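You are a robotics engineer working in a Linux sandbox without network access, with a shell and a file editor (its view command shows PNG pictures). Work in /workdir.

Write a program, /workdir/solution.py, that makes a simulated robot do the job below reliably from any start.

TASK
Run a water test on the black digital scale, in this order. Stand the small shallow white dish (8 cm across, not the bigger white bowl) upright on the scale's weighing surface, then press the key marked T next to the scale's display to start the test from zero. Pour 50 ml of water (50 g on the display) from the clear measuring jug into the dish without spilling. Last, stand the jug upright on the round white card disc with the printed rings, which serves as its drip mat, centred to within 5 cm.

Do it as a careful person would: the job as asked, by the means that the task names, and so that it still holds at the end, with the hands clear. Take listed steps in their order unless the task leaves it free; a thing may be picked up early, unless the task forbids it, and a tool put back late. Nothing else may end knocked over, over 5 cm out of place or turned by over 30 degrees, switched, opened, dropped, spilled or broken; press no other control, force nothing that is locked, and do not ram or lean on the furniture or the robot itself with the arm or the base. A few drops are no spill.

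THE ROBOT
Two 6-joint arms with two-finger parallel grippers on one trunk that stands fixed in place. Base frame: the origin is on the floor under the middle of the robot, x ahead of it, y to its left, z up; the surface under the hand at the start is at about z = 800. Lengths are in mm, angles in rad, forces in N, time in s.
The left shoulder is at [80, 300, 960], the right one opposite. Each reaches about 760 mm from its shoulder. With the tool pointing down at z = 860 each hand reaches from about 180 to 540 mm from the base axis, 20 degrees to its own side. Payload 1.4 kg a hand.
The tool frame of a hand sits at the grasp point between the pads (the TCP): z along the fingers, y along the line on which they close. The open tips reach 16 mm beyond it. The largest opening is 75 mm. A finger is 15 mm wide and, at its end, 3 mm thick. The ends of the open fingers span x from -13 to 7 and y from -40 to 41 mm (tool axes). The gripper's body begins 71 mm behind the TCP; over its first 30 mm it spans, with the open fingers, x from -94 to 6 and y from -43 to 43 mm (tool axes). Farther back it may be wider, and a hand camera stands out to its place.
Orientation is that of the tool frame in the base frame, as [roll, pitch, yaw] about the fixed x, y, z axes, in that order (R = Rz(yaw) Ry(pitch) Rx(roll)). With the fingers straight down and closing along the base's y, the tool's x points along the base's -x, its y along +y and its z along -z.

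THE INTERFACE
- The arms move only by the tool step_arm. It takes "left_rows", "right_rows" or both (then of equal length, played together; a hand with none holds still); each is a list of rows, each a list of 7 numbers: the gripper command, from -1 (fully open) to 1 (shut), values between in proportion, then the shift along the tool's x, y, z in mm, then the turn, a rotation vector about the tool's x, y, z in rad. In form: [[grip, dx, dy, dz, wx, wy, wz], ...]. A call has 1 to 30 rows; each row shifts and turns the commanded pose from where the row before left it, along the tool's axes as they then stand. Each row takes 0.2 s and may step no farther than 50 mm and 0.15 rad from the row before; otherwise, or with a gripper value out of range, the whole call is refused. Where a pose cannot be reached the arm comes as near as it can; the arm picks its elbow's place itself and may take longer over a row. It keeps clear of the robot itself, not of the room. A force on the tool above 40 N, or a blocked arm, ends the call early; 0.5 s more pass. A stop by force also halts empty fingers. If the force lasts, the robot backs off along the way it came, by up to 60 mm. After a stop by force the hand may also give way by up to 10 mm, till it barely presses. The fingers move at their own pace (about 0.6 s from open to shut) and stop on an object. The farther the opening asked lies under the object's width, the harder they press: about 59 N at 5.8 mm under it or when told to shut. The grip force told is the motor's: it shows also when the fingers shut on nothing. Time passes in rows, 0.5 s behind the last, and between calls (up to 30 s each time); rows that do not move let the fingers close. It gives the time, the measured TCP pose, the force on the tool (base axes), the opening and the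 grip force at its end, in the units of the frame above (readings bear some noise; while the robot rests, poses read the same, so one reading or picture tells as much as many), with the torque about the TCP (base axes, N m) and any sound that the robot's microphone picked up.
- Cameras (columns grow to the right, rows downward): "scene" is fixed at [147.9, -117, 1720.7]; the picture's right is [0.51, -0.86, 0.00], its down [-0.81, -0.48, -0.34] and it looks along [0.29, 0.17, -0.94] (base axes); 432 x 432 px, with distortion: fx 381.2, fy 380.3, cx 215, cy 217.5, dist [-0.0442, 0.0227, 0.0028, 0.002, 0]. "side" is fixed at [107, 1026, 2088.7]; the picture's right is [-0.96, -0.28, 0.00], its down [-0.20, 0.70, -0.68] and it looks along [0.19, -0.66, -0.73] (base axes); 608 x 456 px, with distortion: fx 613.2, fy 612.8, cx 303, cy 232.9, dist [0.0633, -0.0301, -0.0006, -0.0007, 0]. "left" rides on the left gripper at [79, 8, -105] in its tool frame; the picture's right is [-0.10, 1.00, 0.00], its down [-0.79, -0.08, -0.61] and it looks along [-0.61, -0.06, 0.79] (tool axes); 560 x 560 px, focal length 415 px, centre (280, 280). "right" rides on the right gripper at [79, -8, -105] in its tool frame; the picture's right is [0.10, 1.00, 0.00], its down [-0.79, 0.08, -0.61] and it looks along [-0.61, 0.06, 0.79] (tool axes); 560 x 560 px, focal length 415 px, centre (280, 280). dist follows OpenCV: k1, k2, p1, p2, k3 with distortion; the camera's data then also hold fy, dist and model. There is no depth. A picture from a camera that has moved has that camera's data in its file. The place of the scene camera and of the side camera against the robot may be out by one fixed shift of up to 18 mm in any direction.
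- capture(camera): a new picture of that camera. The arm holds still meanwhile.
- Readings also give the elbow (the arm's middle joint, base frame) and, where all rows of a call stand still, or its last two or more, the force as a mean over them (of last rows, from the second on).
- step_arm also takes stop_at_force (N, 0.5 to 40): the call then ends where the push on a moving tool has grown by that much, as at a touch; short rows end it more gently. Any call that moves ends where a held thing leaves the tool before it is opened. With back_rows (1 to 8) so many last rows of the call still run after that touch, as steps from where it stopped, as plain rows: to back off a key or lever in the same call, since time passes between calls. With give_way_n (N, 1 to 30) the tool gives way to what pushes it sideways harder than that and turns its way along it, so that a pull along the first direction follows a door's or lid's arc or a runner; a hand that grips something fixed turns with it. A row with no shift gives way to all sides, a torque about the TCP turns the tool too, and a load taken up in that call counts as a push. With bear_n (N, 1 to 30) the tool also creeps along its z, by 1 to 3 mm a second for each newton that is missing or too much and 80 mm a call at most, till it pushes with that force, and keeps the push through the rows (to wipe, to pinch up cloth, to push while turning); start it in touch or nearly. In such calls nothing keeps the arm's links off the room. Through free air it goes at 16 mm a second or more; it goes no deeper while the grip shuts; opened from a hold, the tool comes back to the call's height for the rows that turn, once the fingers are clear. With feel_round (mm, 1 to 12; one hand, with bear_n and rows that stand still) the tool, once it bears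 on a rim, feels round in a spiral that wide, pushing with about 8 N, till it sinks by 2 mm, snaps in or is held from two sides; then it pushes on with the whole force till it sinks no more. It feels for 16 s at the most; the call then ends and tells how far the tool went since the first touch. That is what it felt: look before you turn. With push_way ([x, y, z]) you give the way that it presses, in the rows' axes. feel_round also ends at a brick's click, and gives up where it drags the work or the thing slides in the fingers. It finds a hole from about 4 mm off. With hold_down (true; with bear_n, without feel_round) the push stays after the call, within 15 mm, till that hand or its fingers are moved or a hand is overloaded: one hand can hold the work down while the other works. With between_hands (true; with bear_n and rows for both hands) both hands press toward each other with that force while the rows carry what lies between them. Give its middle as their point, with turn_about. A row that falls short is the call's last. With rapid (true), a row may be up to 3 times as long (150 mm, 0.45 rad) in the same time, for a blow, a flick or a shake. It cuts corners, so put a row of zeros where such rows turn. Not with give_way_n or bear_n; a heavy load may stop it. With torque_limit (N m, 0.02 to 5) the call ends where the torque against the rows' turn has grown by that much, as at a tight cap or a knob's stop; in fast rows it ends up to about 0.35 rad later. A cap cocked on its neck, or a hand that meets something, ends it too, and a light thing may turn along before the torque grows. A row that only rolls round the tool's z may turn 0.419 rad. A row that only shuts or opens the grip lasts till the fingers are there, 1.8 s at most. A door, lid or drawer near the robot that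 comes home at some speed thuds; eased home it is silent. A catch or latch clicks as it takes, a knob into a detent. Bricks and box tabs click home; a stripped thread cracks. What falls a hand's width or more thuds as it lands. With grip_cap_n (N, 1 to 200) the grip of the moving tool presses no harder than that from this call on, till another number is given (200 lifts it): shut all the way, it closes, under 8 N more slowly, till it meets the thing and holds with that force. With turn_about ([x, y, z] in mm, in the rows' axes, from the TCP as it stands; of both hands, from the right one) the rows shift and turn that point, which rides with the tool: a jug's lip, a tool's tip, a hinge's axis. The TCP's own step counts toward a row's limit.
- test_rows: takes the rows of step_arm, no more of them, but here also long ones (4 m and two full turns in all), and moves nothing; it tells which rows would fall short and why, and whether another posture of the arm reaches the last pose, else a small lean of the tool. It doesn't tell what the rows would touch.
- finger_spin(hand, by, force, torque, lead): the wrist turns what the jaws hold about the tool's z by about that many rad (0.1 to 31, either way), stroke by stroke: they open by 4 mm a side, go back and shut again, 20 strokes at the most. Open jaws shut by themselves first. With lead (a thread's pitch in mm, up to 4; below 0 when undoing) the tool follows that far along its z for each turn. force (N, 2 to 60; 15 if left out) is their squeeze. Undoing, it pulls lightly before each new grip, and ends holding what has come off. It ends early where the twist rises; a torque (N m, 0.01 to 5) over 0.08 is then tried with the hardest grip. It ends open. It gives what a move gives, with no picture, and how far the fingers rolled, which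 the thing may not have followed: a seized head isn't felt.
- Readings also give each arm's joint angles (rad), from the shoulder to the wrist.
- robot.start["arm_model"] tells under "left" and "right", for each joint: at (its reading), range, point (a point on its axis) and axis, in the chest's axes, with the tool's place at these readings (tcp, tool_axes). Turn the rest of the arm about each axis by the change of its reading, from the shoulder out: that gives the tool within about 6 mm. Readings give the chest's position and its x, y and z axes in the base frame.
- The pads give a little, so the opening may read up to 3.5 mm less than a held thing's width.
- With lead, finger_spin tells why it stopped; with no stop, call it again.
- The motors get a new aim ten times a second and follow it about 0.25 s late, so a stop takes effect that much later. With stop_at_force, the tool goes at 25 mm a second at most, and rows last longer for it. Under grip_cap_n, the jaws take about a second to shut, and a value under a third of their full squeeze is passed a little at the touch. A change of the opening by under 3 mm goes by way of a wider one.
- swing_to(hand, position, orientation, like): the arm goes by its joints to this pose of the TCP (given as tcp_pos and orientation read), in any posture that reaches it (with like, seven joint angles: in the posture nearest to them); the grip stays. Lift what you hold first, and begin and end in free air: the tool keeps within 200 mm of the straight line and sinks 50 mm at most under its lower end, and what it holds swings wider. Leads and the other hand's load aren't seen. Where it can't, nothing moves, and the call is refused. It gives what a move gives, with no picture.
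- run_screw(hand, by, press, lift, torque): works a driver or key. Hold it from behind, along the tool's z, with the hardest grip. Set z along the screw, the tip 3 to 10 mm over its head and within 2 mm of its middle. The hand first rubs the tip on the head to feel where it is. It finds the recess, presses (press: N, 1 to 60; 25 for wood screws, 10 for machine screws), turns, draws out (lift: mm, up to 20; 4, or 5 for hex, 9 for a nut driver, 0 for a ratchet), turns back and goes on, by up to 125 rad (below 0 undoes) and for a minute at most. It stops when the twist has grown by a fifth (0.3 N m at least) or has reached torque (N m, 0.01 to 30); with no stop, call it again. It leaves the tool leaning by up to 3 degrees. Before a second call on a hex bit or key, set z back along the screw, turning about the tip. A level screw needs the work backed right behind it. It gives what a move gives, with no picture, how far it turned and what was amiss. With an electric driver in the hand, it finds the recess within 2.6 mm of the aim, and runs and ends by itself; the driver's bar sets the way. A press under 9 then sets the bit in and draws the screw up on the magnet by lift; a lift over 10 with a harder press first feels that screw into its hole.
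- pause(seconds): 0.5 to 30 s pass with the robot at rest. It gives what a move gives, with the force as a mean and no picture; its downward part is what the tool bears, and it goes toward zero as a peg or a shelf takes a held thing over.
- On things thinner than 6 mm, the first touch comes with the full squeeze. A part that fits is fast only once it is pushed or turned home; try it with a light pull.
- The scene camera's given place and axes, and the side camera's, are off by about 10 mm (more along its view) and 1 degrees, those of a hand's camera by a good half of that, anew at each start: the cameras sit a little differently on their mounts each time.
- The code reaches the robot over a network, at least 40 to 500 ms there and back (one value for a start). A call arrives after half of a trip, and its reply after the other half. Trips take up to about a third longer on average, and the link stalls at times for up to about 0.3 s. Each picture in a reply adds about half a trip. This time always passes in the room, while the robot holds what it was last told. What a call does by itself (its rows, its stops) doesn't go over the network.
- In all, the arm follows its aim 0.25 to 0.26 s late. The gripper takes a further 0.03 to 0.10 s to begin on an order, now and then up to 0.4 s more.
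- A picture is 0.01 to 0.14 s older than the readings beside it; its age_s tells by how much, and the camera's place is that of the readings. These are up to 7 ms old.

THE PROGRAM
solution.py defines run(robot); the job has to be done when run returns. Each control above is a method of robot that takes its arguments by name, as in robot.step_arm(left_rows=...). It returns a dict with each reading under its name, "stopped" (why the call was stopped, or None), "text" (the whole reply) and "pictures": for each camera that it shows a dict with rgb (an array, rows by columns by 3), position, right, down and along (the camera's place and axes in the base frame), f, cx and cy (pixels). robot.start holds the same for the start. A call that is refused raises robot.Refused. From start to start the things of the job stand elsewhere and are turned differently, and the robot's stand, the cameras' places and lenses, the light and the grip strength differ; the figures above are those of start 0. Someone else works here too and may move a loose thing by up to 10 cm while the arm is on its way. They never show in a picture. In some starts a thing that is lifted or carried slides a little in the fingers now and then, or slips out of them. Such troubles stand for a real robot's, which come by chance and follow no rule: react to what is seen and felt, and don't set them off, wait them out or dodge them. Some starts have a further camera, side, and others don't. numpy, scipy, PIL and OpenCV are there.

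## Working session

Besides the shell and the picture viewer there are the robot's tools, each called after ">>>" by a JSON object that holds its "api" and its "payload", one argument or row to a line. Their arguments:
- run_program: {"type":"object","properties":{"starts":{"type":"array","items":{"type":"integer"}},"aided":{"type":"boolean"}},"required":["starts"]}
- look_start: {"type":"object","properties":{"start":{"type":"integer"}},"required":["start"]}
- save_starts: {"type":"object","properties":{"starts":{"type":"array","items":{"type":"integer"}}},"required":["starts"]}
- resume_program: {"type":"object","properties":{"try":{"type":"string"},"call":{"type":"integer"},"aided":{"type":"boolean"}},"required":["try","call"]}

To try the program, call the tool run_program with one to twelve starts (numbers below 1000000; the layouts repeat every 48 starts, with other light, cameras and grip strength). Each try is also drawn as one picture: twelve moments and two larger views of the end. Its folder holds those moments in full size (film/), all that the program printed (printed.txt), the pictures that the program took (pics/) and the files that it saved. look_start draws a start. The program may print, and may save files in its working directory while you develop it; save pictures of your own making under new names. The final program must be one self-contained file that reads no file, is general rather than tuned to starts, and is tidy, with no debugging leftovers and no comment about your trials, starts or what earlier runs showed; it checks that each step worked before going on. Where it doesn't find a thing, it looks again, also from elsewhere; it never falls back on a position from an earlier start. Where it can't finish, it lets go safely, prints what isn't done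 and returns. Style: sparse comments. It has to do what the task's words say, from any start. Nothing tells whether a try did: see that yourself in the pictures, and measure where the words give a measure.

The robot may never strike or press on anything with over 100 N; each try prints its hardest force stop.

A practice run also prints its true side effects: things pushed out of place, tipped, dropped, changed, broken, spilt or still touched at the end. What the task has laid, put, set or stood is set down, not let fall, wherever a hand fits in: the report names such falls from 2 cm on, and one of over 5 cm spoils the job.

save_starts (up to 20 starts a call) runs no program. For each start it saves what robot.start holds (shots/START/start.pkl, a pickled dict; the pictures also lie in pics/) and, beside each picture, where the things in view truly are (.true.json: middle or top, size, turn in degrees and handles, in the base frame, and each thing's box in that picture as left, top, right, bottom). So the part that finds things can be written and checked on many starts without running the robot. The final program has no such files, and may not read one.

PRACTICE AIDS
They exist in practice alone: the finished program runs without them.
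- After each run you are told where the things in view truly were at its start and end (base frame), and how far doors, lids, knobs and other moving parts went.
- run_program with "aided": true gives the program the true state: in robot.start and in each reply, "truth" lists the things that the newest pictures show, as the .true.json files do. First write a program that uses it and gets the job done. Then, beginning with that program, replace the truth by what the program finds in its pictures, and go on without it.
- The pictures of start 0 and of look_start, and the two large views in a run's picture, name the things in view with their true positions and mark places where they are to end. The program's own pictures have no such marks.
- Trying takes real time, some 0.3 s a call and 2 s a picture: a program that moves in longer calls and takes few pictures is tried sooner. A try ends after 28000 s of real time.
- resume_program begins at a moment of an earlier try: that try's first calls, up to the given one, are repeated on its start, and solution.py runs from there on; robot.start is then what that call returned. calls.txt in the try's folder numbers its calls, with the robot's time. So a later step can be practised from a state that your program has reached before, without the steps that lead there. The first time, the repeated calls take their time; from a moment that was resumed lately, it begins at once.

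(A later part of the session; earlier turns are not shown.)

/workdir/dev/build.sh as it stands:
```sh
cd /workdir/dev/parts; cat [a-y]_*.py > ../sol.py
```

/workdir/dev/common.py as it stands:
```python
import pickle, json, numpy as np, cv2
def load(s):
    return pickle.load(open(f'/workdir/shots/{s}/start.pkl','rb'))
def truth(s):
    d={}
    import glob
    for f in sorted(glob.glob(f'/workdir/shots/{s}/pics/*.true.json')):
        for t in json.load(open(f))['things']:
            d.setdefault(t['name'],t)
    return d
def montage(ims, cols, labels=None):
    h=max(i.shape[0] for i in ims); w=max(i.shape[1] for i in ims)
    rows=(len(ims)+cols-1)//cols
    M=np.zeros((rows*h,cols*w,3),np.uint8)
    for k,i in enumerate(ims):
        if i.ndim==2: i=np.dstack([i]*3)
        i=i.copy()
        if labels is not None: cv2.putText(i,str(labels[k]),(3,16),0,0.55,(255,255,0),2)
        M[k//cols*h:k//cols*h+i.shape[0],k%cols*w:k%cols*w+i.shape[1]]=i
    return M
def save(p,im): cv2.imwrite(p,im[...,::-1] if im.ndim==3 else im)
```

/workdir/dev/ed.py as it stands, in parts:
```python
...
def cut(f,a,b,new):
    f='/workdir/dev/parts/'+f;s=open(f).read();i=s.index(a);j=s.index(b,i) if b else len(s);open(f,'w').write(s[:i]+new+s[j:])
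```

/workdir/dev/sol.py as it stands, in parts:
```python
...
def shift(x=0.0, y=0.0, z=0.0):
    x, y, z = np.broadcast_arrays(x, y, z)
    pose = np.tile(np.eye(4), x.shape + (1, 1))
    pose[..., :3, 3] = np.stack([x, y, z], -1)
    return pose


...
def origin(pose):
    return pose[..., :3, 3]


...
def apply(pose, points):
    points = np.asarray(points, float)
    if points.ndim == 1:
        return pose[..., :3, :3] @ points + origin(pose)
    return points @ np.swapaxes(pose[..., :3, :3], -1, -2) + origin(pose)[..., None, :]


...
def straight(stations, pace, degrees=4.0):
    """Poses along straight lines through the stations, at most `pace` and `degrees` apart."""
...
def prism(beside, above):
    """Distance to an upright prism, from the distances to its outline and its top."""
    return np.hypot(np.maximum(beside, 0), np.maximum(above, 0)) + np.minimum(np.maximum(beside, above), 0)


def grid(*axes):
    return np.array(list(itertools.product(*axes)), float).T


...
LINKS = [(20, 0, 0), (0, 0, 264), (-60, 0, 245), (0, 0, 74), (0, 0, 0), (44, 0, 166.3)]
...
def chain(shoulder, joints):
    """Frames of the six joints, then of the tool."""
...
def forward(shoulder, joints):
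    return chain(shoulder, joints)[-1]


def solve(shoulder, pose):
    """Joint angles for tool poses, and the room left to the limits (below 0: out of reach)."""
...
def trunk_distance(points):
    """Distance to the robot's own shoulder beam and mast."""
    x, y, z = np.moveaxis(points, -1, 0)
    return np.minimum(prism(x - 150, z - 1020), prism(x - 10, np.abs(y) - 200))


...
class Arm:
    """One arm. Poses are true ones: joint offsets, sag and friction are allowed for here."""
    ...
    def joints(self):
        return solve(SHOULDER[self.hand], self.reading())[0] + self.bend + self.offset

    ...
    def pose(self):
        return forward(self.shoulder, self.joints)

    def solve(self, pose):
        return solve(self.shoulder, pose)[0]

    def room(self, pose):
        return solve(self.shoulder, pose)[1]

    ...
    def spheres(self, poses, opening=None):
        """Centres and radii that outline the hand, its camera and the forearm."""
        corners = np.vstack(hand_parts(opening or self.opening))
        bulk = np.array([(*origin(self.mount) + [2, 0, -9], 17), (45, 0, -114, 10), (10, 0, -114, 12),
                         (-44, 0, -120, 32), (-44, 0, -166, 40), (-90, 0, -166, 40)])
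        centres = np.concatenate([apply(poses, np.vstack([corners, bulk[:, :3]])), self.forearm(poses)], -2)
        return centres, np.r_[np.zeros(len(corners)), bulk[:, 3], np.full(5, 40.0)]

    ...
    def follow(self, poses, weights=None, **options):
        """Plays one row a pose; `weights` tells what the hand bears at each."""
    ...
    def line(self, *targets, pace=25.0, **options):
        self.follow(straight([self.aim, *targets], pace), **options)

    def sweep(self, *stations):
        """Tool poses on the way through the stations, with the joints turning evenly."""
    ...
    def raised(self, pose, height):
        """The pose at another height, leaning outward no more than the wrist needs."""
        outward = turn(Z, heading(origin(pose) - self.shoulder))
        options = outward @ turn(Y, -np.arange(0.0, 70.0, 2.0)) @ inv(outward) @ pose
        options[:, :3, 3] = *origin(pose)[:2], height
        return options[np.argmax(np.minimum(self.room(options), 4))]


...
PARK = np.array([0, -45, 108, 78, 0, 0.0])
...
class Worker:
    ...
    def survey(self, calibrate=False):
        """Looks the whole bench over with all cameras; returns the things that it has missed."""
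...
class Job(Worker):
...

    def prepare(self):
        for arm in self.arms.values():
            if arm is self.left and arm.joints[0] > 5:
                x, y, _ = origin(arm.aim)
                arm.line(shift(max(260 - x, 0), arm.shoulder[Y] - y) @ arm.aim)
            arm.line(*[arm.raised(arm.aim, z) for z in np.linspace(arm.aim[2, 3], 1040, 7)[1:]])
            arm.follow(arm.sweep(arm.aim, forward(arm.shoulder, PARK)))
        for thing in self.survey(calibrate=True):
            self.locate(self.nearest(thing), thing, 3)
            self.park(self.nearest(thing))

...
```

>>> {"api": "save_starts", "payload": {
  "starts": [3049,3050,3051,3052,3053,3054,3056,3058,3059,3060,3061,3063,3064,3068,3108,3111,3156,3159,3204,3207]
}}

```text
shots/3049: start.pkl, pics/000_scene.true.json, pics/000_right.true.json, pics/000_left.true.json, pics/000_side.true.json
shots/3050: start.pkl, pics/000_scene.true.json, pics/000_right.true.json, pics/000_left.true.json, pics/000_side.true.json
shots/3051: start.pkl, pics/000_scene.true.json, pics/000_right.true.json, pics/000_left.true.json, pics/000_side.true.json
shots/3052: start.pkl, pics/000_scene.true.json, pics/000_right.true.json, pics/000_left.true.json, pics/000_side.true.json
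shots/3053: start.pkl, pics/000_scene.true.json, pics/000_right.true.json, pics/000_left.true.json, pics/000_side.true.json
shots/3054: start.pkl, pics/000_scene.true.json, pics/000_right.true.json, pics/000_left.true.json, pics/000_side.true.json
shots/3056: start.pkl, pics/000_scene.true.json, pics/000_right.true.json, pics/000_left.true.json, pics/000_side.true.json
shots/3058: start.pkl, pics/000_scene.true.json, pics/000_right.true.json, pics/000_left.true.json, pics/000_side.true.json
shots/3059: start.pkl, pics/000_scene.true.json, pics/000_right.true.json, pics/000_left.true.json, pics/000_side.true.json
shots/3060: start.pkl, pics/000_scene.true.json, pics/000_right.true.json, pics/000_left.true.json, pics/000_side.true.json
shots/3061: start.pkl, pics/000_scene.true.json, pics/000_right.true.json, pics/000_left.true.json, pics/000_side.true.json
shots/3063: start.pkl, pics/000_scene.true.json, pics/000_right.true.json, pics/000_left.true.json, pics/000_side.true.json
shots/3064: start.pkl, pics/000_scene.true.json, pics/000_right.true.json, pics/000_left.true.json, pics/000_side.true.json
shots/3068: start.pkl, pics/000_scene.true.json, pics/000_right.true.json, pics/000_left.true.json, pics/000_side.true.json
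shots/3108: start.pkl, pics/000_scene.true.json, pics/000_right.true.json, pics/000_left.true.json, pics/000_side.true.json
shots/3111: start.pkl, pics/000_scene.true.json, pics/000_right.true.json, pics/000_left.true.json, pics/000_side.true.json
shots/3156: start.pkl, pics/000_scene.true.json, pics/000_right.true.json, pics/000_left.true.json, pics/000_side.true.json
shots/3159: start.pkl, pics/000_scene.true.json, pics/000_right.true.json, pics/000_left.true.json, pics/000_side.true.json
shots/3204: start.pkl, pics/000_scene.true.json, pics/000_right.true.json, pics/000_left.true.json, pics/000_side.true.json
shots/3207: start.pkl, pics/000_scene.true.json, pics/000_right.true.json, pics/000_left.true.json, pics/000_side.true.json
```

```bash
cd /workdir; df -h . | tail -1; cat > dev/exp4.py <<'E'
import sys,os,glob
sys.path.insert(0,'dev')
from common import *
import numpy as np
np.set_printoptions(precision=0,suppress=True,linewidth=200)
ns=sorted((int(os.path.basename(p)) for p in glob.glob('shots/*') if os.path.exists(p+'/start.pkl')),key=lambda n:(n%48,n))
for n in ns:
    s=load(n)
    t=truth(n)
    b=t.get('spray bottle')
    j=np.degrees(s['left_joint angles']); jr=np.degrees(s['right_joint angles'])
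    if abs(j[0])>3 or abs(j[1]-27)>3 or abs(jr[0])>20:
        print(n,n%48,np.array(s['left_tcp_pos']),j[[0,1,3,4,6]],'bottle',b and np.array(b['centre'][:2]),b and b['yaw'],'dish',np.array(t['dip dish']['centre'][:2]) if 'dip dish' in t else None,jr[0].round())
E
python3 dev/exp4.py
```

```text
/dev/vda        252G  6.7G   75G   9% /
2 2 [239. 498. 986.] [-41.   6.  97.  77. -41.] bottle [355. 575.] -180.0 dish [471. 299.] 0.0
2018 2 [239. 498. 985.] [-41.   6.  98.  77. -41.] bottle [355. 575.] -180.0 dish [471. 299.] 0.0
2066 2 [240. 497. 986.] [-41.   6.  97.  77. -41.] bottle [355. 575.] -180.0 dish [471. 299.] 0.0
13 13 [252. 483. 885.] [-37.  10. 116.  55. -37.] bottle [455. 575.] -180.0 dish [464. 293.] -0.0
2029 13 [252. 483. 886.] [-37.  10. 116.  55. -37.] bottle [455. 575.] -180.0 dish [464. 293.] -0.0
2077 13 [252. 483. 885.] [-37.  10. 116.  55. -37.] bottle [455. 575.] -180.0 dish [464. 293.] -0.0
15 15 [224. 507. 889.] [-45.   9. 116.  55. -44.] bottle [405. 625.] -180.0 dish [445. 392.] 0.0
2031 15 [226. 506. 889.] [-45.   9. 116.  55. -44.] bottle [405. 625.] -180.0 dish [445. 392.] -0.0
2079 15 [224. 508. 887.] [-45.   9. 117.  55. -44.] bottle [405. 625.] -180.0 dish [445. 392.] -0.0
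16 16 [219. 511. 887.] [-46.   9. 117.  55. -45.] bottle [405. 625.] -180.0 dish [521. 403.] 0.0
2032 16 [219. 511. 887.] [-46.   9. 117.  54. -45.] bottle [405. 625.] -180.0 dish [521. 403.] -0.0
2080 16 [219. 511. 886.] [-46.   9. 117.  54. -45.] bottle [405. 625.] -180.0 dish [521. 403.] -0.0
22 22 [248. 487. 883.] [-39.  10. 116.  54. -39.] bottle [455. 575.] -180.0 dish [518. 328.] -17.0
2038 22 [248. 487. 884.] [-39.  10. 116.  54. -39.] bottle [455. 575.] -180.0 dish [518. 328.] -17.0
2086 22 [248. 488. 883.] [-39.  10. 116.  54. -39.] bottle [455. 575.] -180.0 dish [518. 328.] -17.0
31 31 [242. 497. 895.] [-41.   8. 115.  55. -41.] bottle [405. 575.] -180.0 dish [504. 344.] -0.0
2047 31 [241. 497. 894.] [-41.   8. 115.  55. -41.] bottle [405. 575.] -180.0 dish [504. 344.] -0.0
2095 31 [238. 496. 895.] [-41.   9. 115.  56. -41.] bottle [405. 575.] -180.0 dish [504. 344.] -0.0
33 33 [225. 505. 884.] [-44.   9. 117.  54. -44.] bottle [355. 625.] -180.0 dish [490. 344.] 0.0
2049 33 [225. 505. 884.] [-44.   9. 117.  54. -44.] bottle [355. 625.] -180.0 dish [490. 344.] 0.0
2097 33 [225. 505. 884.] [-44.   9. 117.  54. -44.] bottle [355. 625.] -180.0 dish [490. 344.] 0.0
804 36 [382. 620. 888.] [-41.  54.  47.  79. -41.] bottle [355. 525.] -180.0 dish [455. 292.] 0.0
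2100 36 [380. 623. 891.] [-41.  54.  47.  79. -42.] bottle [355. 525.] -180.0 dish [455. 292.] -0.0
38 38 [246. 491. 885.] [-40.  10. 116.  54. -39.] bottle [405. 575.] -180.0 dish [527. 301.] 0.0
902 38 [245. 491. 886.] [-40.  10. 116.  55. -39.] bottle [405. 575.] -180.0 dish [527. 301.] -0.0
2054 38 [245. 490. 886.] [-40.  10. 116.  54. -39.] bottle [405. 575.] -180.0 dish [527. 301.] 0.0
39 39 [288. 571. 887.] [-45.  27.  93.  60. -45.] bottle [505. 625.] -180.0 dish [476. 328.] -0.0
2055 39 [288. 572. 887.] [-45.  27.  93.  60. -45.] bottle [505. 625.] -180.0 dish [476. 328.] 0.0
2103 39 [288. 571. 888.] [-45.  27.  93.  60. -45.] bottle [505. 625.] -180.0 dish [476. 328.] 0.0
3063 39 [289. 572. 888.] [-45.  27.  93.  60. -45.] bottle [505. 625.] -180.0 dish [476. 328.] 0.0
3111 39 [289. 572. 888.] [-45.  27.  93.  60. -45.] bottle [505. 625.] -180.0 dish [476. 328.] 0.0
3159 39 [288. 572. 888.] [-45.  27.  93.  60. -45.] bottle [505. 625.] -180.0 dish [476. 328.] -0.0
3207 39 [288. 571. 887.] [-45.  27.  93.  60. -45.] bottle [505. 625.] -180.0 dish [476. 328.] -0.0
44 44 [252. 478. 980.] [-37.   6.  98.  77. -37.] bottle [405. 525.] -180.0 dish [471. 298.] 0.0
2060 44 [253. 478. 980.] [-37.   6.  98.  77. -37.] bottle [405. 525.] -180.0 dish [471. 298.] 0.0
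```

```bash
cd /workdir; python3 - <<'E'
import sys; sys.path.insert(0,'dev')
from common import *
ims=[]
for n in (804,2100,36):
    s=load(n)
    for c in ('scene','side','left'):
        if c in s['pictures']:
            im=s['pictures'][c]['rgb']
            if c=='side': im=cv2.resize(im[0:200,380:608],None,fx=2.4,fy=2.4,interpolation=cv2.INTER_CUBIC)
            if c=='scene': im=cv2.resize(im[40:260,0:220],None,fx=2.4,fy=2.4,interpolation=cv2.INTER_CUBIC)
            ims.append(im)
save('/tmp/m.png',montage(ims[:6],3))
E
```

```text
(no output)
```

View /tmp/m.png

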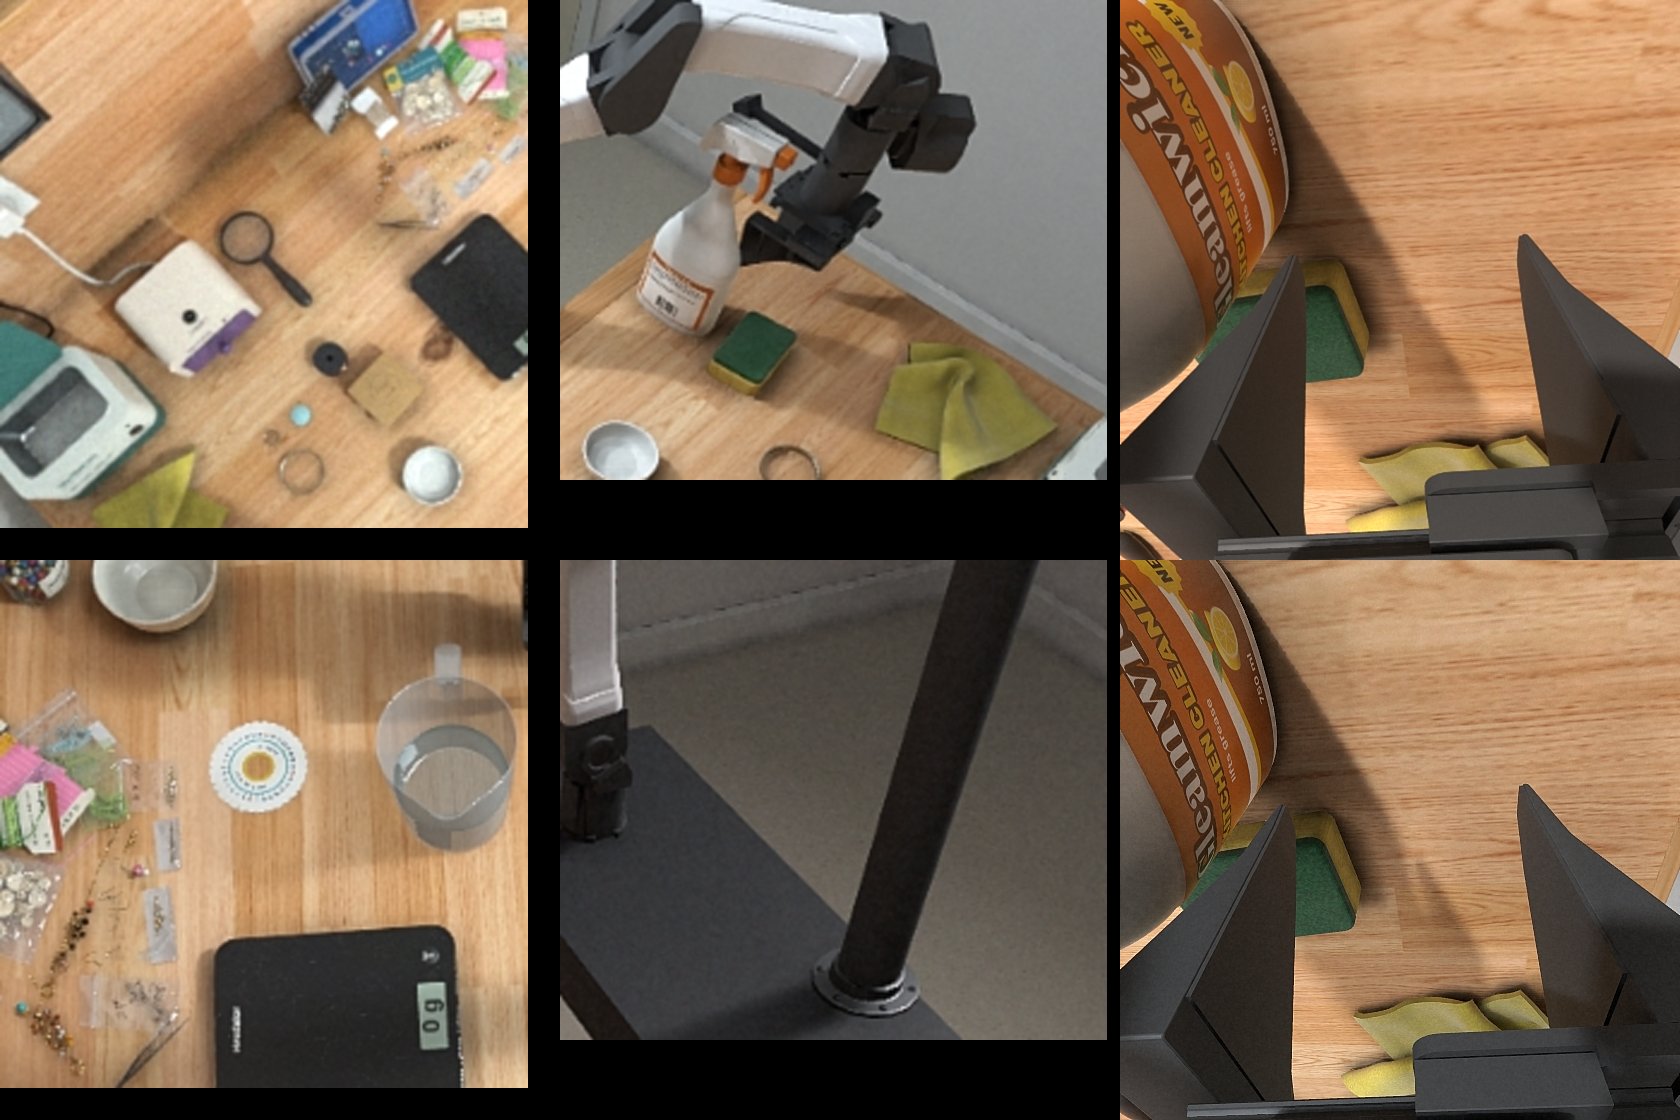

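```bash
cd /workdir; cat > dev/exp5.py <<'E'
import sys
sys.path.insert(0,'dev')
from common import *
import numpy as np
import sol as S
from sol import *
np.set_printoptions(precision=0,suppress=True,linewidth=200)
class R: pass
def bottle_dist(P,c):
    d=P-np.r_[c,0]
    z=P[...,2]
    def box(hx,hy,z0,z1,r=0):
        q=np.stack([np.abs(d[...,0])-hx+r,np.abs(d[...,1])-hy+r],-1)
        b=norm(np.maximum(q,0),axis=-1)+np.minimum(q.max(-1),0)-r
        return prism(b,np.maximum(z-z1,z0-z))
    return np.min([box(55,29,800,960,20),box(35,24,960,1000,20),box(56,16,985,1070,3)],0)
def dense(arm,poses):
    c,r=arm.spheres(poses,75.)
    extra=np.vstack([grid(np.linspace(-105,6,8),np.linspace(-55,55,8),(-55,-72,-90)).T])
    ch=chain(arm.shoulder,arm.solve(poses))
    up=apply(ch[1],np.linspace((0,0,0),(0,0,264),8)); fo=apply(ch[2],np.linspace((-60,0,0),LINKS[2],14))
    return np.concatenate([c,apply(poses,extra),up,fo],-2),np.r_[r,np.zeros(len(extra)),np.full(22,35.)]
def clear(arm,poses,c):
    P,r=dense(arm,poses)
    return (bottle_dist(P,c)-r).min(-1)
def A(arm):
    p=[arm.aim]
    x,y,_=origin(arm.aim)
    p+=list(straight([arm.aim,shift(max(260-x,0),arm.shoulder[Y]-y)@arm.aim],10))
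    a=p[-1]
    p+=list(straight([a,*[arm.raised(a,z) for z in np.linspace(a[2,3],1040,7)[1:]]],10))
    p+=list(arm.sweep(p[-1],forward(arm.shoulder,PARK)))
    return np.array(p)
def B(arm,top=1130):
    a=arm.aim;p=[a]
    p+=list(straight([a,*[arm.raised(a,z) for z in np.linspace(a[2,3],top,9)[1:]]],10))
    j=arm.solve(p[-1]); j[0]=0
    p+=list(arm.sweep(p[-1],forward(arm.shoulder,j),forward(arm.shoulder,PARK)))
    return np.array(p)
def C(arm,d=(0,-25,-5,-30,0,0)):
    a=arm.aim;p=[a]
    j=arm.solve(a)+d; k=j*[0,1,1,1,1,1]
    p+=list(arm.sweep(a,forward(arm.shoulder,j),forward(arm.shoulder,k),forward(arm.shoulder,PARK)))
    return np.array(p)
if __name__=='__main__':
  for n in (2,13,15,16,22,31,33,804,2100,38,39,44):
    r=R(); r.start=load(n); arm=Arm(r,'left'); c=np.array(truth(n)['spray bottle']['centre'][:2])
    out=[]
    for f in (A,B,C,lambda a:C(a,(8,-30,0,-35,0,0)),lambda a:C(a,(5,-35,0,-20,0,0))):
        p=f(arm); cl=clear(arm,p,c); out.append(f'{cl.min():5.0f}@{cl.argmin():2d}/{len(cl)}')
    print(n,origin(arm.aim),arm.joints,'start %.0f'%cl[0],*out)
E
sh dev/build.sh; python3 dev/exp5.py
```

```text
2 [239. 498. 986.] [41.  6. 97. 77. -0. 41.] start -6    -6@ 0/37    -6@ 0/37    -6@ 0/26    -6@ 0/29    -8@ 1/28
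13 [252. 483. 885.] [ 37.  10. 116.  55.  -1.  37.] start 49    49@ 0/47    47@ 2/51    11@ 3/27    29@ 3/31    37@ 3/29
15 [224. 507. 889.] [ 45.   9. 116.  55.  -1.  44.] start 47    47@ 0/50    47@ 0/53    20@ 3/29    17@ 3/33    34@ 4/31
16 [219. 511. 887.] [ 46.   9. 117.  55.  -1.  46.] start 48    48@ 0/50    48@ 0/53    16@ 3/29    20@ 3/33    34@ 3/31
22 [248. 487. 883.] [ 39.  10. 116.  54.  -0.  39.] start 50    50@ 0/47    49@ 2/52    15@ 3/27    33@ 4/31    41@ 3/29
31 [242. 497. 895.] [ 41.   8. 115.  55.   0.  41.] start 9     9@ 0/48     9@ 0/44   -11@ 2/28    -5@ 3/32     1@ 2/30
33 [225. 505. 884.] [ 44.   9. 117.  54.  -1.  44.] start 29    29@ 0/49    29@ 0/53   -14@ 5/29    -6@ 4/33    14@ 4/31
804 [382. 620. 888.] [41. 54. 47. 79. -0. 41.] start -2   -29@14/67    -2@ 2/63    -2@ 0/38    -2@ 0/40    -2@ 0/39
2100 [380. 623. 891.] [41. 54. 47. 79. -0. 42.] start 1   -29@15/67     0@ 2/55     1@ 0/38     1@ 0/40     1@ 0/38
38 [246. 491. 885.] [ 40.  10. 116.  54.  -0.  39.] start 7     7@ 0/48     7@ 0/53   -12@ 3/27   -12@ 2/31    -6@ 3/30
39 [288. 571. 887.] [45. 27. 93. 60. -0. 45.] start 43    43@ 0/58    43@ 0/58    30@ 3/32    43@ 0/34    43@ 0/33
44 [252. 478. 980.] [37.  6. 98. 77. -0. 37.] start -8   -11@ 1/35    -8@ 0/35    -8@ 0/25    -8@ 0/28    -9@ 1/27
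```

```bash
cd /workdir; cat > dev/exp6.py <<'E'
import sys
sys.path.insert(0,'dev')
from exp5 import *
def D(arm,top=1130,drift=25):
    a=arm.aim;p=[a]
    far=norm((origin(a)-arm.shoulder)[:2])>400
    a=shift(y=drift if far else -drift)@a
    p+=list(straight([p[0],a,*[arm.raised(a,z) for z in np.linspace(a[2,3],top,9)[1:]]],10))
    j=arm.solve(p[-1]); j[0]=0
    p+=list(arm.sweep(p[-1],forward(arm.shoulder,j),forward(arm.shoulder,PARK)))
    return np.array(p)
def E(arm,top=1130,drift=30):
    a=arm.aim;p=[a]
    far=norm((origin(a)-arm.shoulder)[:2])>400
    a=shift(y=drift if far else -drift)@a
    p+=list(straight([p[0],a,*[arm.raised(a,z) for z in np.linspace(a[2,3],top,9)[1:]]],10))
    p+=list(arm.sweep(p[-1],forward(arm.shoulder,PARK)))
    return np.array(p)
for n in (804,2100,44,2,38,31,33,39,13,16):
    r=R(); r.start=load(n); arm=Arm(r,'left'); c=np.array(truth(n)['spray bottle']['centre'][:2])
    print(n)
    for f in (A,B,D,E):
        p=f(arm); cl=clear(arm,p,c); print(' ',f.__name__,cl[::2].clip(-99,99),'room %.0f'%arm.room(p).min(), 'trunk %.0f'%(trunk_distance(arm.spheres(p)[0])-arm.spheres(p)[1]).min())
E
python3 dev/exp6.py
```

```text
804
  A [ -2. -21. -22. -28. -24. -26. -23. -29. -22. -17.   3.  22.  41.  61.  80.  99.  99.  99.  99.  99.  99.  99.  99.  99.  99.  99.  99.  99.  99.  99.  99.  99.  99.  99.] room 5 trunk 60
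  B [-2. -2.  3.  2.  1.  6.  6.  5.  4.  3.  1. 12. 25. 31. 40. 48. 57. 32. 52. 93. 99. 99. 99. 99. 99. 99. 99. 99. 99. 99. 99. 99.] room 5 trunk 60
  D [-2. 15. 22. 21. 21. 24. 23. 24. 29. 28. 27. 26. 25. 29. 36. 45. 55. 66. 59. 45. 74. 99. 99. 99. 99. 99. 99. 99. 99. 99. 99. 99. 99.] room 1 trunk 60
  E [-2. 13. 18. 26. 25. 28. 28. 27. 29. 33. 32. 31. 30. 31. 36. 43. 52. 62. 73. 53. 57. 75. 92. 99. 99. 99. 99. 99.] room -2 trunk 36
2100
  A [  1. -19. -20. -28. -27. -27. -25. -28. -20. -18.   2.  21.  41.  61.  80.  99.  99.  99.  99.  99.  99.  99.  99.  99.  99.  99.  99.  99.  99.  99.  99.  99.  99.  99.] room 4 trunk 60
  B [ 1.  0.  4.  3.  9.  8.  7.  5. 10. 25. 36. 48. 60. 32. 51. 92. 99. 99. 99. 99. 99. 99. 99. 99. 99. 99. 99. 99.] room 5 trunk 60
  D [ 1. 18. 25. 24. 27. 26. 30. 31. 30. 29. 31. 39. 51. 66. 61. 45. 72. 99. 99. 99. 99. 99. 99. 99. 99. 99. 99. 99. 99.] room 1 trunk 60
  E [ 1. 16. 21. 28. 30. 30. 31. 37. 35. 34. 33. 38. 48. 60. 73. 54. 55. 73. 90. 98. 99. 99. 99. 99.] room -2 trunk 36
44
  A [-8. -4. 15. 32. 48. 66. 85. 99. 99. 99. 99. 99. 99. 99. 99. 99. 99. 99.] room 4 trunk 60
  B [-8. -8.  3. 32. 57. 69. 82. 93. 99. 85. 86. 99. 99. 99. 99. 99. 99. 99.] room 4 trunk 36
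  D [-8. -7.  1.  2. 19. 48. 66. 79. 90. 99. 98. 98. 99. 99. 99. 99. 99. 99.] room 4 trunk 27
  E [-8. -9.  6.  6.  8. 36. 62. 73. 87. 95. 99. 99. 99. 99. 99.] room 4 trunk 21
2
  A [-6. 14. 34. 53. 73. 93. 99. 99. 99. 99. 99. 99. 99. 99. 99. 99. 99. 99. 99.] room 4 trunk 60
  B [-6. -6.  5. 24. 32. 45. 56. 66. 80. 78. 94. 99. 99. 99. 99. 99. 99. 99. 99.] room 4 trunk 37
  D [-6. 11. 19. 20. 28. 45. 57. 67. 73. 83. 91. 99. 99. 99. 99. 99. 99. 99. 99.] room 4 trunk 24
  E [-6.  9. 24. 24. 26. 41. 55. 66. 72. 80. 92. 99. 99. 99. 99.] room 4 trunk 17
38
  A [ 7. 23. 40. 58. 76. 92. 99. 99. 99. 99. 99. 99. 99. 99. 99. 99. 99. 99. 99. 99. 99. 99. 99. 99.] room 4 trunk -1
  B [ 7.  7. 13. 13. 13. 13. 13. 13. 13. 20. 39. 61. 78. 89. 98. 99. 99. 99. 99. 99. 99. 99. 99. 99. 99. 99. 99.] room 4 trunk -1
  D [ 7. 21. 28. 29. 34. 38. 38. 38. 38. 38. 39. 48. 63. 81. 93. 99. 99. 99. 99. 99. 99. 99. 99. 99. 99. 99. 99.] room 4 trunk -1
  E [ 7. 19. 33. 33. 35. 42. 43. 43. 43. 43. 43. 47. 58. 74. 92. 99. 99. 99. 99. 99. 99. 99. 99.] room 5 trunk -1
31
  A [ 9. 21. 38. 56. 75. 91. 99. 99. 99. 99. 99. 99. 99. 99. 99. 99. 99. 99. 99. 99. 99. 99. 99. 99.] room 5 trunk -8
  B [ 9. 10.  9.  9.  9.  9.  9. 30. 57. 80. 95. 99. 99. 99. 99. 99. 99. 99. 99. 99. 99. 99.] room 4 trunk -8
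  D [ 9. 20. 26. 33. 33. 33. 33. 33. 37. 56. 82. 98. 99. 99. 99. 99. 99. 99. 99. 99. 99. 99. 99.] room 4 trunk -8
  E [ 9. 18. 31. 33. 38. 38. 38. 38. 38. 49. 72. 94. 99. 99. 99. 99. 99. 99. 99.] room 4 trunk -8
33
  A [29. 46. 64. 83. 99. 99. 99. 99. 99. 99. 99. 99. 99. 99. 99. 99. 99. 99. 99. 99. 99. 99. 99. 99. 99.] room 4 trunk -22
  B [29. 29. 29. 35. 37. 37. 37. 37. 37. 40. 50. 67. 78. 87. 93. 99. 99. 99. 99. 99. 99. 99. 99. 99. 99. 99. 99.] room 4 trunk -22
  D [29. 44. 52. 52. 54. 59. 62. 62. 62. 62. 63. 67. 78. 93. 99. 99. 99. 99. 99. 99. 99. 99. 99. 99. 99. 99. 99.] room 4 trunk -22
  E [29. 43. 57. 57. 57. 60. 67. 67. 67. 67. 67. 69. 76. 89. 99. 99. 99. 99. 99. 99. 99. 99. 99. 99.] room 4 trunk -22
39
  A [43. 54. 62. 71. 83. 96. 99. 99. 99. 99. 99. 99. 99. 99. 99. 99. 99. 99. 99. 99. 99. 99. 99. 99. 99. 99. 99. 99. 99.] room 4 trunk 39
  B [43. 43. 44. 48. 54. 56. 56. 58. 59. 64. 73. 87. 99. 99. 99. 99. 99. 99. 99. 99. 99. 99. 99. 99. 99. 99. 99. 99. 99.] room 4 trunk 39
  D [43. 52. 58. 58. 57. 57. 57. 57. 58. 59. 61. 70. 83. 99. 99. 99. 99. 99. 99. 99. 99. 99. 99. 99. 99. 99. 99. 99. 99. 99.] room 5 trunk 39
  E [43. 51. 59. 59. 59. 58. 58. 58. 58. 59. 60. 66. 77. 92. 99. 99. 99. 99. 99. 99. 99. 99. 99. 99. 99.] room 5 trunk 27
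13
  A [49. 58. 70. 85. 99. 99. 99. 99. 99. 99. 99. 99. 99. 99. 99. 99. 99. 99. 99. 99. 99. 99. 99. 99.] room 4 trunk 5
  B [49. 47. 47. 47. 47. 47. 47. 48. 48. 52. 63. 81. 99. 99. 99. 99. 99. 99. 99. 99. 99. 99. 99. 99. 99. 99.] room 4 trunk 5
  D [49. 57. 62. 62. 63. 63. 63. 63. 63. 63. 65. 72. 85. 99. 99. 99. 99. 99. 99. 99. 99. 99. 99. 99. 99. 99. 99.] room 4 trunk 5
  E [49. 56. 65. 66. 66. 67. 67. 67. 67. 67. 67. 71. 81. 96. 99. 99. 99. 99. 99. 99. 99. 99. 99.] room 4 trunk 5
16
  A [48. 61. 76. 93. 99. 99. 99. 99. 99. 99. 99. 99. 99. 99. 99. 99. 99. 99. 99. 99. 99. 99. 99. 99. 99.] room 4 trunk -28
  B [48. 48. 49. 51. 51. 51. 51. 51. 51. 55. 66. 83. 99. 99. 99. 99. 99. 99. 99. 99. 99. 99. 99. 99. 99. 99. 99.] room 4 trunk -28
  D [48. 61. 68. 68. 70. 73. 73. 73. 73. 73. 75. 81. 93. 99. 99. 99. 99. 99. 99. 99. 99. 99. 99. 99. 99. 99. 99.] room 4 trunk -28
  E [48. 59. 72. 72. 73. 77. 78. 78. 78. 78. 78. 82. 91. 99. 99. 99. 99. 99. 99. 99. 99. 99. 99. 99.] room 4 trunk -28
```

```bash
cd /workdir; cat dev/stub.py; cat dev/wrap.py | head -80; python3 - <<'E'
import sys; sys.path.insert(0,'dev')
from ed import *
cut('g_job.py','    def prepare(self):','        for thing in self.survey(calibrate=True):','''    def draw_out(self, arm):
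        """Leaves the start pose. Out to the left stand tall things: the hand slides in past them, or if it
        starts beyond them, steps aside and rises over their tops."""
        start, height = arm.aim, 1040
        x, y, z = origin(start)
        if arm is self.left and arm.joints[0] > 5:
            if norm((origin(start) - arm.shoulder)[:2]) > 400:
                start, height = shift(y=30) @ start, 1130
            else:
                start = shift(max(260 - x, 0), arm.shoulder[Y] - y) @ start
        arm.line(*[arm.raised(start, level) for level in np.linspace(z, height, 8)])
        arm.follow(arm.sweep(arm.aim, forward(arm.shoulder, PARK)))

    def prepare(self):
        for arm in self.arms.values():
            self.draw_out(arm)
''')
E
sh dev/build.sh; grep -n "def draw_out" -A22 dev/sol.py
```

```text
import sys; sys.path.insert(0,'/workdir/dev')
from wrap import run
"development wrapper: logs what the program sees against the truth"
import sys,pickle,time,os,traceback,numpy as np,sol,sv
from sol import *
np.set_printoptions(suppress=True,precision=1,linewidth=200)
NAMES={'dish':'dip dish','disc':'braiding disc','jug':'measuring jug','scale':'kitchen scale pan'}
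class S: pass
s=S()
def log(*a): print(f'{s.clock:6.1f} #{s.n}','  '*len(s.stack),*a,file=s.f,flush=True)
class Proxy:
    def __init__(p,r): p.r=r;p.start=r.start;p.Refused=r.Refused;p.take(r.start)
    def take(p,r):
        for t in r.get('truth') or []:
            o=s.T.get(t['name'])
            if o and 'centre' in t and t['name'] in NAMES.values() and s.job and not any(a.held and NAMES[a.held.name]==t['name'] for a in s.job.arms.values()) and norm(np.subtract(t['centre'],o['centre']))>2.5: log('MOVED',t['name'],o['centre'],o['yaw'],'->',t['centre'],t['yaw'],t['tilt'])
            if o and 'centre' in t and t['name'] not in NAMES.values() and t['name'] in('gift box','spray bottle','sponge','bead bowl','copper wire reel','steel bench block','rubber stamp','kitchen scale','tweezers','silver bangle') and norm(np.subtract(t['centre'],o['centre']))>1.5: log('KNOCK',t['name'],o['centre'],'->',t['centre'])
            s.T[t['name']]=t
        s.clock=r.get('clock',s.clock)
    def __getattr__(p,n):
        def f(**k):
            r=getattr(p.r,n)(**k);s.n+=1;p.take(r)
            for a in s.job.arms.values() if s.job else ():
                if n=='step_arm' and a.hand+'_rows' in k and a.held is s.job.jug and a.grip[2,2]>-.5 and a.lifted:
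                    import blk;blk.S=SHOULDER[a.hand];a.reply=r;f=blk.feat(a.sent,a.reading(),r[a.hand+'_force']);s.lags.append((round(f['lag']),round(f['m']),s.n))
            if r['stopped']: log('STOPPED',r['stopped'])
            for l in r['text'].split('\n'):
                if any(w in l for w in('reach','heard','short')): log('TEXT',l[:160])
            return r
        return f
def true(t):
    if NAMES[t.name] in s.T: return sv.truepose(s.T,t.name)
def e(t,P):
    T=s.T.get(NAMES.get(t.name))
    if not T: return f'{origin(P)} {heading(P[:3,0]):.0f}'
    if t.name=='scale': return f'err {sv.err(P,true(t))}'
    c=apply(P,{'jug':(14.7,0,72.5),'dish':(0,0,15),'disc':(0,0,1)}[t.name])
    return f"err {c-T['centre']} tilt {np.degrees(np.arccos(min(P[2,2],1))):.0f}/{T['tilt']}"+(f" yaw {wrap(heading(P[:3,0])-T['yaw']):.0f}" if t.name=='jug' else '')
def hook(cls,name,after=None,quiet=False):
    f=getattr(cls,name)
    def g(self,*a,**k):
        if not quiet: log(name,*[getattr(x,'name',None) or getattr(x,'hand','') for x in a])
        if name in('dose','pour','stand_jug','tare','place_dish'): snapshot()
        if name==STOP_AT: s.job.right.follow=s.job.left.follow=lambda *a,**k:None;raise SystemExit
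        s.stack.append(name)
        try: r=f(self,*a,**k)
        except Failure as x:
            if not getattr(x,'seen',0): x.seen=1;log('FAIL',x)
            raise
        finally: s.stack.pop()
        try:
            if after: after(self,r,*a)
        except Exception as x: log('LOGERR',name,repr(x))
        return r
    setattr(cls,name,g)
def state(tag,arm):
    t=arm.held
    log(tag,'off',origin(arm.pose)-origin(arm.aim),np.degrees(rotvec(arm.pose@inv(arm.aim))),'gap',arm.gap,f'lag {norm(origin(arm.sent)-origin(arm.reading())):.0f}',*(('held',e(t,arm.pose@inv(arm.grip)),s.T.get(NAMES[t.name],{}).get('foot_top_z','')) if t else ()))
def matched(tag):
    def f(t,r,*a):
        if 'search' not in s.stack and 'weigh' not in s.stack: log(tag,t.name,f'{r[1]:.2f}',e(t,r[0]))
    return f
def looked(arm,v,*a):
    s.views.append(dict(n=s.n,hand=arm.hand,camera=v.camera,joints=v.joints,gap=arm.gap,stack=list(s.stack),T=dict(s.T),tool=arm.pose,grip=arm.grip,poses={t.name:t.pose for t in s.job.things},right=s.job.right.pose,rgrip=s.job.right.grip))
def snapshot():
    import copy
    j=s.job;keep=[(o,o.robot) for o in (j,j.left,j.right)];views=[(a,a.view) for a in j.arms.values()]
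    for o,_ in keep: o.robot=None
    for a,v in views: a.view=copy.copy(v or j.left.view);a.view.slopes={};a.view.rgb=None
    pickle.dump(j,open(f'snap{s.n}.pkl','wb'))
    for o,r in keep: o.robot=r
    for a,v in views: a.view=v
def restore(robot,path):
    begin();j=s.job=pickle.load(open(path,'rb'));p=Proxy(robot);j.robot=j.left.robot=j.right.robot=p
    return j
def begin(): s.f=open('log.txt','w');s.clock=0;s.n=0;s.stack=[];s.T={};s.job=None;s.views=[];s.lags=[]
def end():
    import resource;log('END','lag',sorted(s.lags)[-2:],'m',sorted(s.lags,key=lambda l:l[1])[-2:],'rss',resource.getrusage(0).ru_maxrss//1000);pickle.dump(s.views,open('views.pkl','wb'))
STOP_AT=None
class Done(BaseException): pass
def install():
    for n in('prepare','place_dish','tare','pour','stand_jug','take_jug','shift_jug','locate','watch','dose','survey','set_down','review'): hook(Job,n)
1222:    def draw_out(self, arm):
1223-        """Leaves the start pose. Out to the left stand tall things: the hand slides in past them, or if it
1224-        starts beyond them, steps aside and rises over their tops."""
1225-        start, height = arm.aim, 1040
1226-        x, y, z = origin(start)
1227-        if arm is self.left and arm.joints[0] > 5:
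1228-            if norm((origin(start) - arm.shoulder)[:2]) > 400:
1229-                start, height = shift(y=30) @ start, 1130
1230-            else:
1231-                start = shift(max(260 - x, 0), arm.shoulder[Y] - y) @ start
1232-        arm.line(*[arm.raised(start, level) for level in np.linspace(z, height, 8)])
1233-        arm.follow(arm.sweep(arm.aim, forward(arm.shoulder, PARK)))
1234-
1235-    def prepare(self):
1236-        for arm in self.arms.values():
1237-            self.draw_out(arm)
1238-        for thing in self.survey(calibrate=True):
1239-            self.locate(self.nearest(thing), thing, 3)
1240-            self.park(self.nearest(thing))
1241-
1242-    # dish
1243-
1244-    def plan_pour(self, arm, centre):
```

```bash
cd /workdir; cp dev/stub.py solution.py; cat dev/drops.json
```

```text
{}
```

>>> {"api": "run_program", "payload": {
  "starts": [804,902],
  "aided": true
}}

```text
start 804: the program ran to its end; ended at 288 s after 205 calls; force stops 0; side effects: none; picture: runs/061_start804/film.png
truly, at the start (base frame, mm): dip dish middle [455.0, 292.0, 815.0], turned 63.0 degrees; kitchen scale pan top [608.0, 40.0, 818.0], turned -90.0 degrees; kitchen scale tare button middle [504.0, -15.0, 819.0], slid to -0.0 (shut 0.0, open 2.0); measuring jug middle [472.0, -183.0, 872.0], turned -93.0 degrees; braiding disc middle [658.0, -218.0, 801.0], turned -27.0 degrees; spray bottle middle [355.0, 525.0, 935.0], turned -180.0 degrees; sponge middle [465.0, 525.0, 816.0]; spray bottle trigger middle [392.0, 525.0, 1025.0], turned to -0.0 degrees (shut 0.0, open 20.0); silver bangle middle [595.0, 430.0, 804.0], turned -90.0 degrees; polishing cloth middle [679.0, 632.0, 810.0], its own corners [[585.0, 678.0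, 811.0], [628.0, 547.0, 803.0], [733.0, 518.0, 808.0], [768.0, 701.0, 804.0]], 62% lying open; silver ring middle [665.0, 430.0, 803.0], turned -90.0 degrees; resin pendant middle [663.0, 373.0, 803.0], turned -30.0 degrees; steel bench block middle [595.0, -570.0, 810.0], turned -85.0 degrees; gift box lid middle [595.0, 255.0, 824.0], turned -86.0 degrees; gift box middle [595.0, 255.0, 815.0], turned -86.0 degrees; kitchen scale middle [590.0, 40.0, 809.0], turned -90.0 degrees
truly, at the end (base frame, mm): dip dish middle [608.0, 36.0, 833.0], turned 22.0 degrees; kitchen scale pan top [608.0, 40.0, 818.0], turned -90.0 degrees; kitchen scale tare button middle [504.0, -15.0, 819.0], slid to -0.0 (shut 0.0, open 2.0); measuring jug middle [649.0, -226.0, 874.0], turned -110.0 degrees; braiding disc middle [658.0, -218.0, 801.0], turned -27.0 degrees; spray bottle trigger middle [392.0, 525.0, 1025.0], turned to -0.0 degrees (shut 0.0, open 20.0); spray bottle middle [355.0, 525.0, 935.0], turned -180.0 degrees; sponge middle [465.0, 525.0, 816.0]
truly, parts that move: kitchen scale tare button slides from 0 (shut) to 2 (open) mm: -0 at the start, -0 to 1 on the way, -0 at the end; spray bottle trigger turns from 0 (shut) to 20 (open) degrees: -0 at the start, -0 to -0 on the way, -0 at the end; tweezer leg turns from 0 (shut) to 8 (open) degrees: -0 at the start, -0 to -0 on the way, -0 at the end; dark bracelet last link turns from 0 (shut) to 100 (open) degrees: -0 at the start, -0 to -0 on the way, -0 at the end; eye pin bag zip turns from 0 (shut) to 80 (open) degrees: -0 at the start, -0 to -0 on the way, -0 at the end; earring hook turns from 0 (shut) to 80 (open) degrees: 0 at the start, 0 to 0 on the way, 0 at the end; amber bracelet first link turns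 from 0 (shut) to 100 (open) degrees: -0 at the start, -0 to -0 on the way, -0 at the end; amber bracelet second link turns from 0 (shut) to 100 (open) degrees: -0 at the start, -0 to -0 on the way, -0 at the end
the display shows 50 g
done

start 902: the program ran to its end; ended at 338 s after 290 calls; force stops 0; side effects: none; picture: runs/061_start902/film.png
truly, at the start (base frame, mm): dip dish middle [527.0, 301.0, 815.0], turned 173.0 degrees; kitchen scale pan top [658.0, 90.0, 818.0], turned -90.0 degrees; kitchen scale tare button middle [554.0, 35.0, 819.0], slid to -0.0 (shut 0.0, open 2.0); measuring jug middle [521.0, -178.0, 872.0], turned 56.0 degrees; braiding disc middle [723.0, -172.0, 801.0], turned 89.0 degrees; spray bottle middle [405.0, 575.0, 935.0], turned -180.0 degrees; spray bottle trigger middle [442.0, 575.0, 1025.0], turned to -0.0 degrees (shut 0.0, open 20.0); sponge middle [515.0, 575.0, 816.0]; steel bench block middle [645.0, -520.0, 810.0], turned -85.0 degrees; silver bangle middle [645.0, 480.0, 804.0], turned -90.0 degrees; gift box lid middle [645.0, 305.0, 824.0], turned -86.0 degrees
truly, at the end (base frame, mm): dip dish middle [646.0, 87.0, 833.0], turned 131.0 degrees; kitchen scale pan top [658.0, 90.0, 818.0], turned -90.0 degrees; kitchen scale tare button middle [554.0, 35.0, 819.0], slid to -0.0 (shut 0.0, open 2.0); measuring jug middle [715.0, -178.0, 874.0], turned -107.0 degrees; braiding disc middle [723.0, -172.0, 801.0], turned 89.0 degrees; spray bottle trigger middle [442.0, 575.0, 1025.0], turned to -0.0 degrees (shut 0.0, open 20.0); spray bottle middle [405.0, 575.0, 935.0], turned -180.0 degrees
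truly, parts that move: kitchen scale tare button slides from 0 (shut) to 2 (open) mm: -0 at the start, -0 to 1.1 on the way, -0 at the end; spray bottle trigger turns from 0 (shut) to 20 (open) degrees: -0 at the start, -0 to -0 on the way, -0 at the end; tweezer leg turns from 0 (shut) to 8 (open) degrees: -0 at the start, -0 to -0 on the way, -0 at the end; head pin bag zip turns from 0 (shut) to 80 (open) degrees: -0 at the start, -0 to -0 on the way, -0 at the end; amber bracelet first link turns from 0 (shut) to 100 (open) degrees: -0 at the start, -0 to -0 on the way, -0 at the end; amber bracelet second link turns from 0 (shut) to 100 (open) degrees: -0 at the start, -0 to -0 on the way, -0 at the end; eye pin bag zip turns from 0 (shut) to 80 (open) degrees: -0 at the start, -0 to -0 on the way, -0 at the end; dark bracelet last link turns from 0 (shut) to 100 (open) degrees: -0 at the start, -0 to -0 on the way, -0 at the end
the dish is not where it was
the display shows 51 g
done
```

```bash
cd /workdir; cp dev/sol.py solution.py; cat runs/056_start902/printed.txt; ls runs/056_start902/pics/*.png | wc -l; python3 - <<'E'
import sys,glob; sys.path.insert(0,'dev')
from common import *
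fs=sorted(glob.glob('runs/056_start902/pics/*.png'))
fs=[f for f in fs if int(f.split('/')[-1][:3])>55]
print(len(fs)); print([f.split('/')[-1][:5] for f in fs])
E
```

```text
the scale is not where it was
the dish is no longer where it was put
the display shows 50 g
done
157
140
['058_r', '061_s', '065_l', '067_l', '070_l', '072_l', '074_l', '087_l', '094_l', '098_l', '115_l', '116_l', '117_l', '118_l', '130_l', '131_l', '132_l', '133_l', '138_r', '141_r', '146_l', '147_l', '149_l', '151_l', '153_l', '156_l', '168_r', '171_r', '176_l', '177_l', '179_l', '181_l', '183_l', '185_l', '191_l', '194_l', '199_l', '207_r', '210_r', '215_l', '216_l', '218_l', '220_l', '222_l', '224_l', '234_l', '241_l', '243_l', '245_l', '247_l', '249_l', '256_l', '263_l', '266_l', '282_l', '283_l', '284_l', '285_l', '289_r', '293_r', '297_l', '298_l', '300_l', '302_l', '304_l', '306_l', '314_l', '316_l', '319_l', '320_l', '323_l', '325_l', '327_l', '329_l', '331_l', '333_l', '335_l', '338_l', '340_l', '342_l', '344_l', '346_l', '348_l', '349_l', '350_l', '351_l', '352_l', '353_l', '354_l', '355_l', '357_l', '358_l', '359_l', '360_l', '361_l', '362_l', '363_l', '364_l', '365_l', '367_l', '368_l', '369_l', '370_l', '371_l', '372_l', '373_l', '374_l', '375_l', '377_l', '378_l', '379_l', '380_l', '381_l', '382_l', '383_l', '384_l', '385_l', '386_l', '387_l', '388_l', '389_l', '390_l', '391_l', '392_l', '393_l', '394_l', '395_l', '396_l', '397_l', '398_l', '399_l', '402_l', '403_l', '404_l', '413_r', '416_r', '421_l', '422_l', '423_l', '424_l']
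```

```bash
cd /workdir; python3 - <<'E'
import sys,glob; sys.path.insert(0,'dev')
from common import *
fs=sorted(glob.glob('runs/056_start902/pics/*.png'))
fs=[f for f in fs if 85<int(f.split('/')[-1][:3])<300]
fs=[f for f in fs if f.split('/')[-1][:3] in '087 094 098 115 130 138 146 156 168 176 185 191 194 199 207 215 224 234 241 249 256 263 266 282'.split()]
ims=[cv2.resize(cv2.imread(f)[...,::-1],(280,280),interpolation=cv2.INTER_AREA) for f in fs]
save('/tmp/m.png',montage(ims,6,[f.split('/')[-1][:5] for f in fs]))
E
```

```text
(no output)
```

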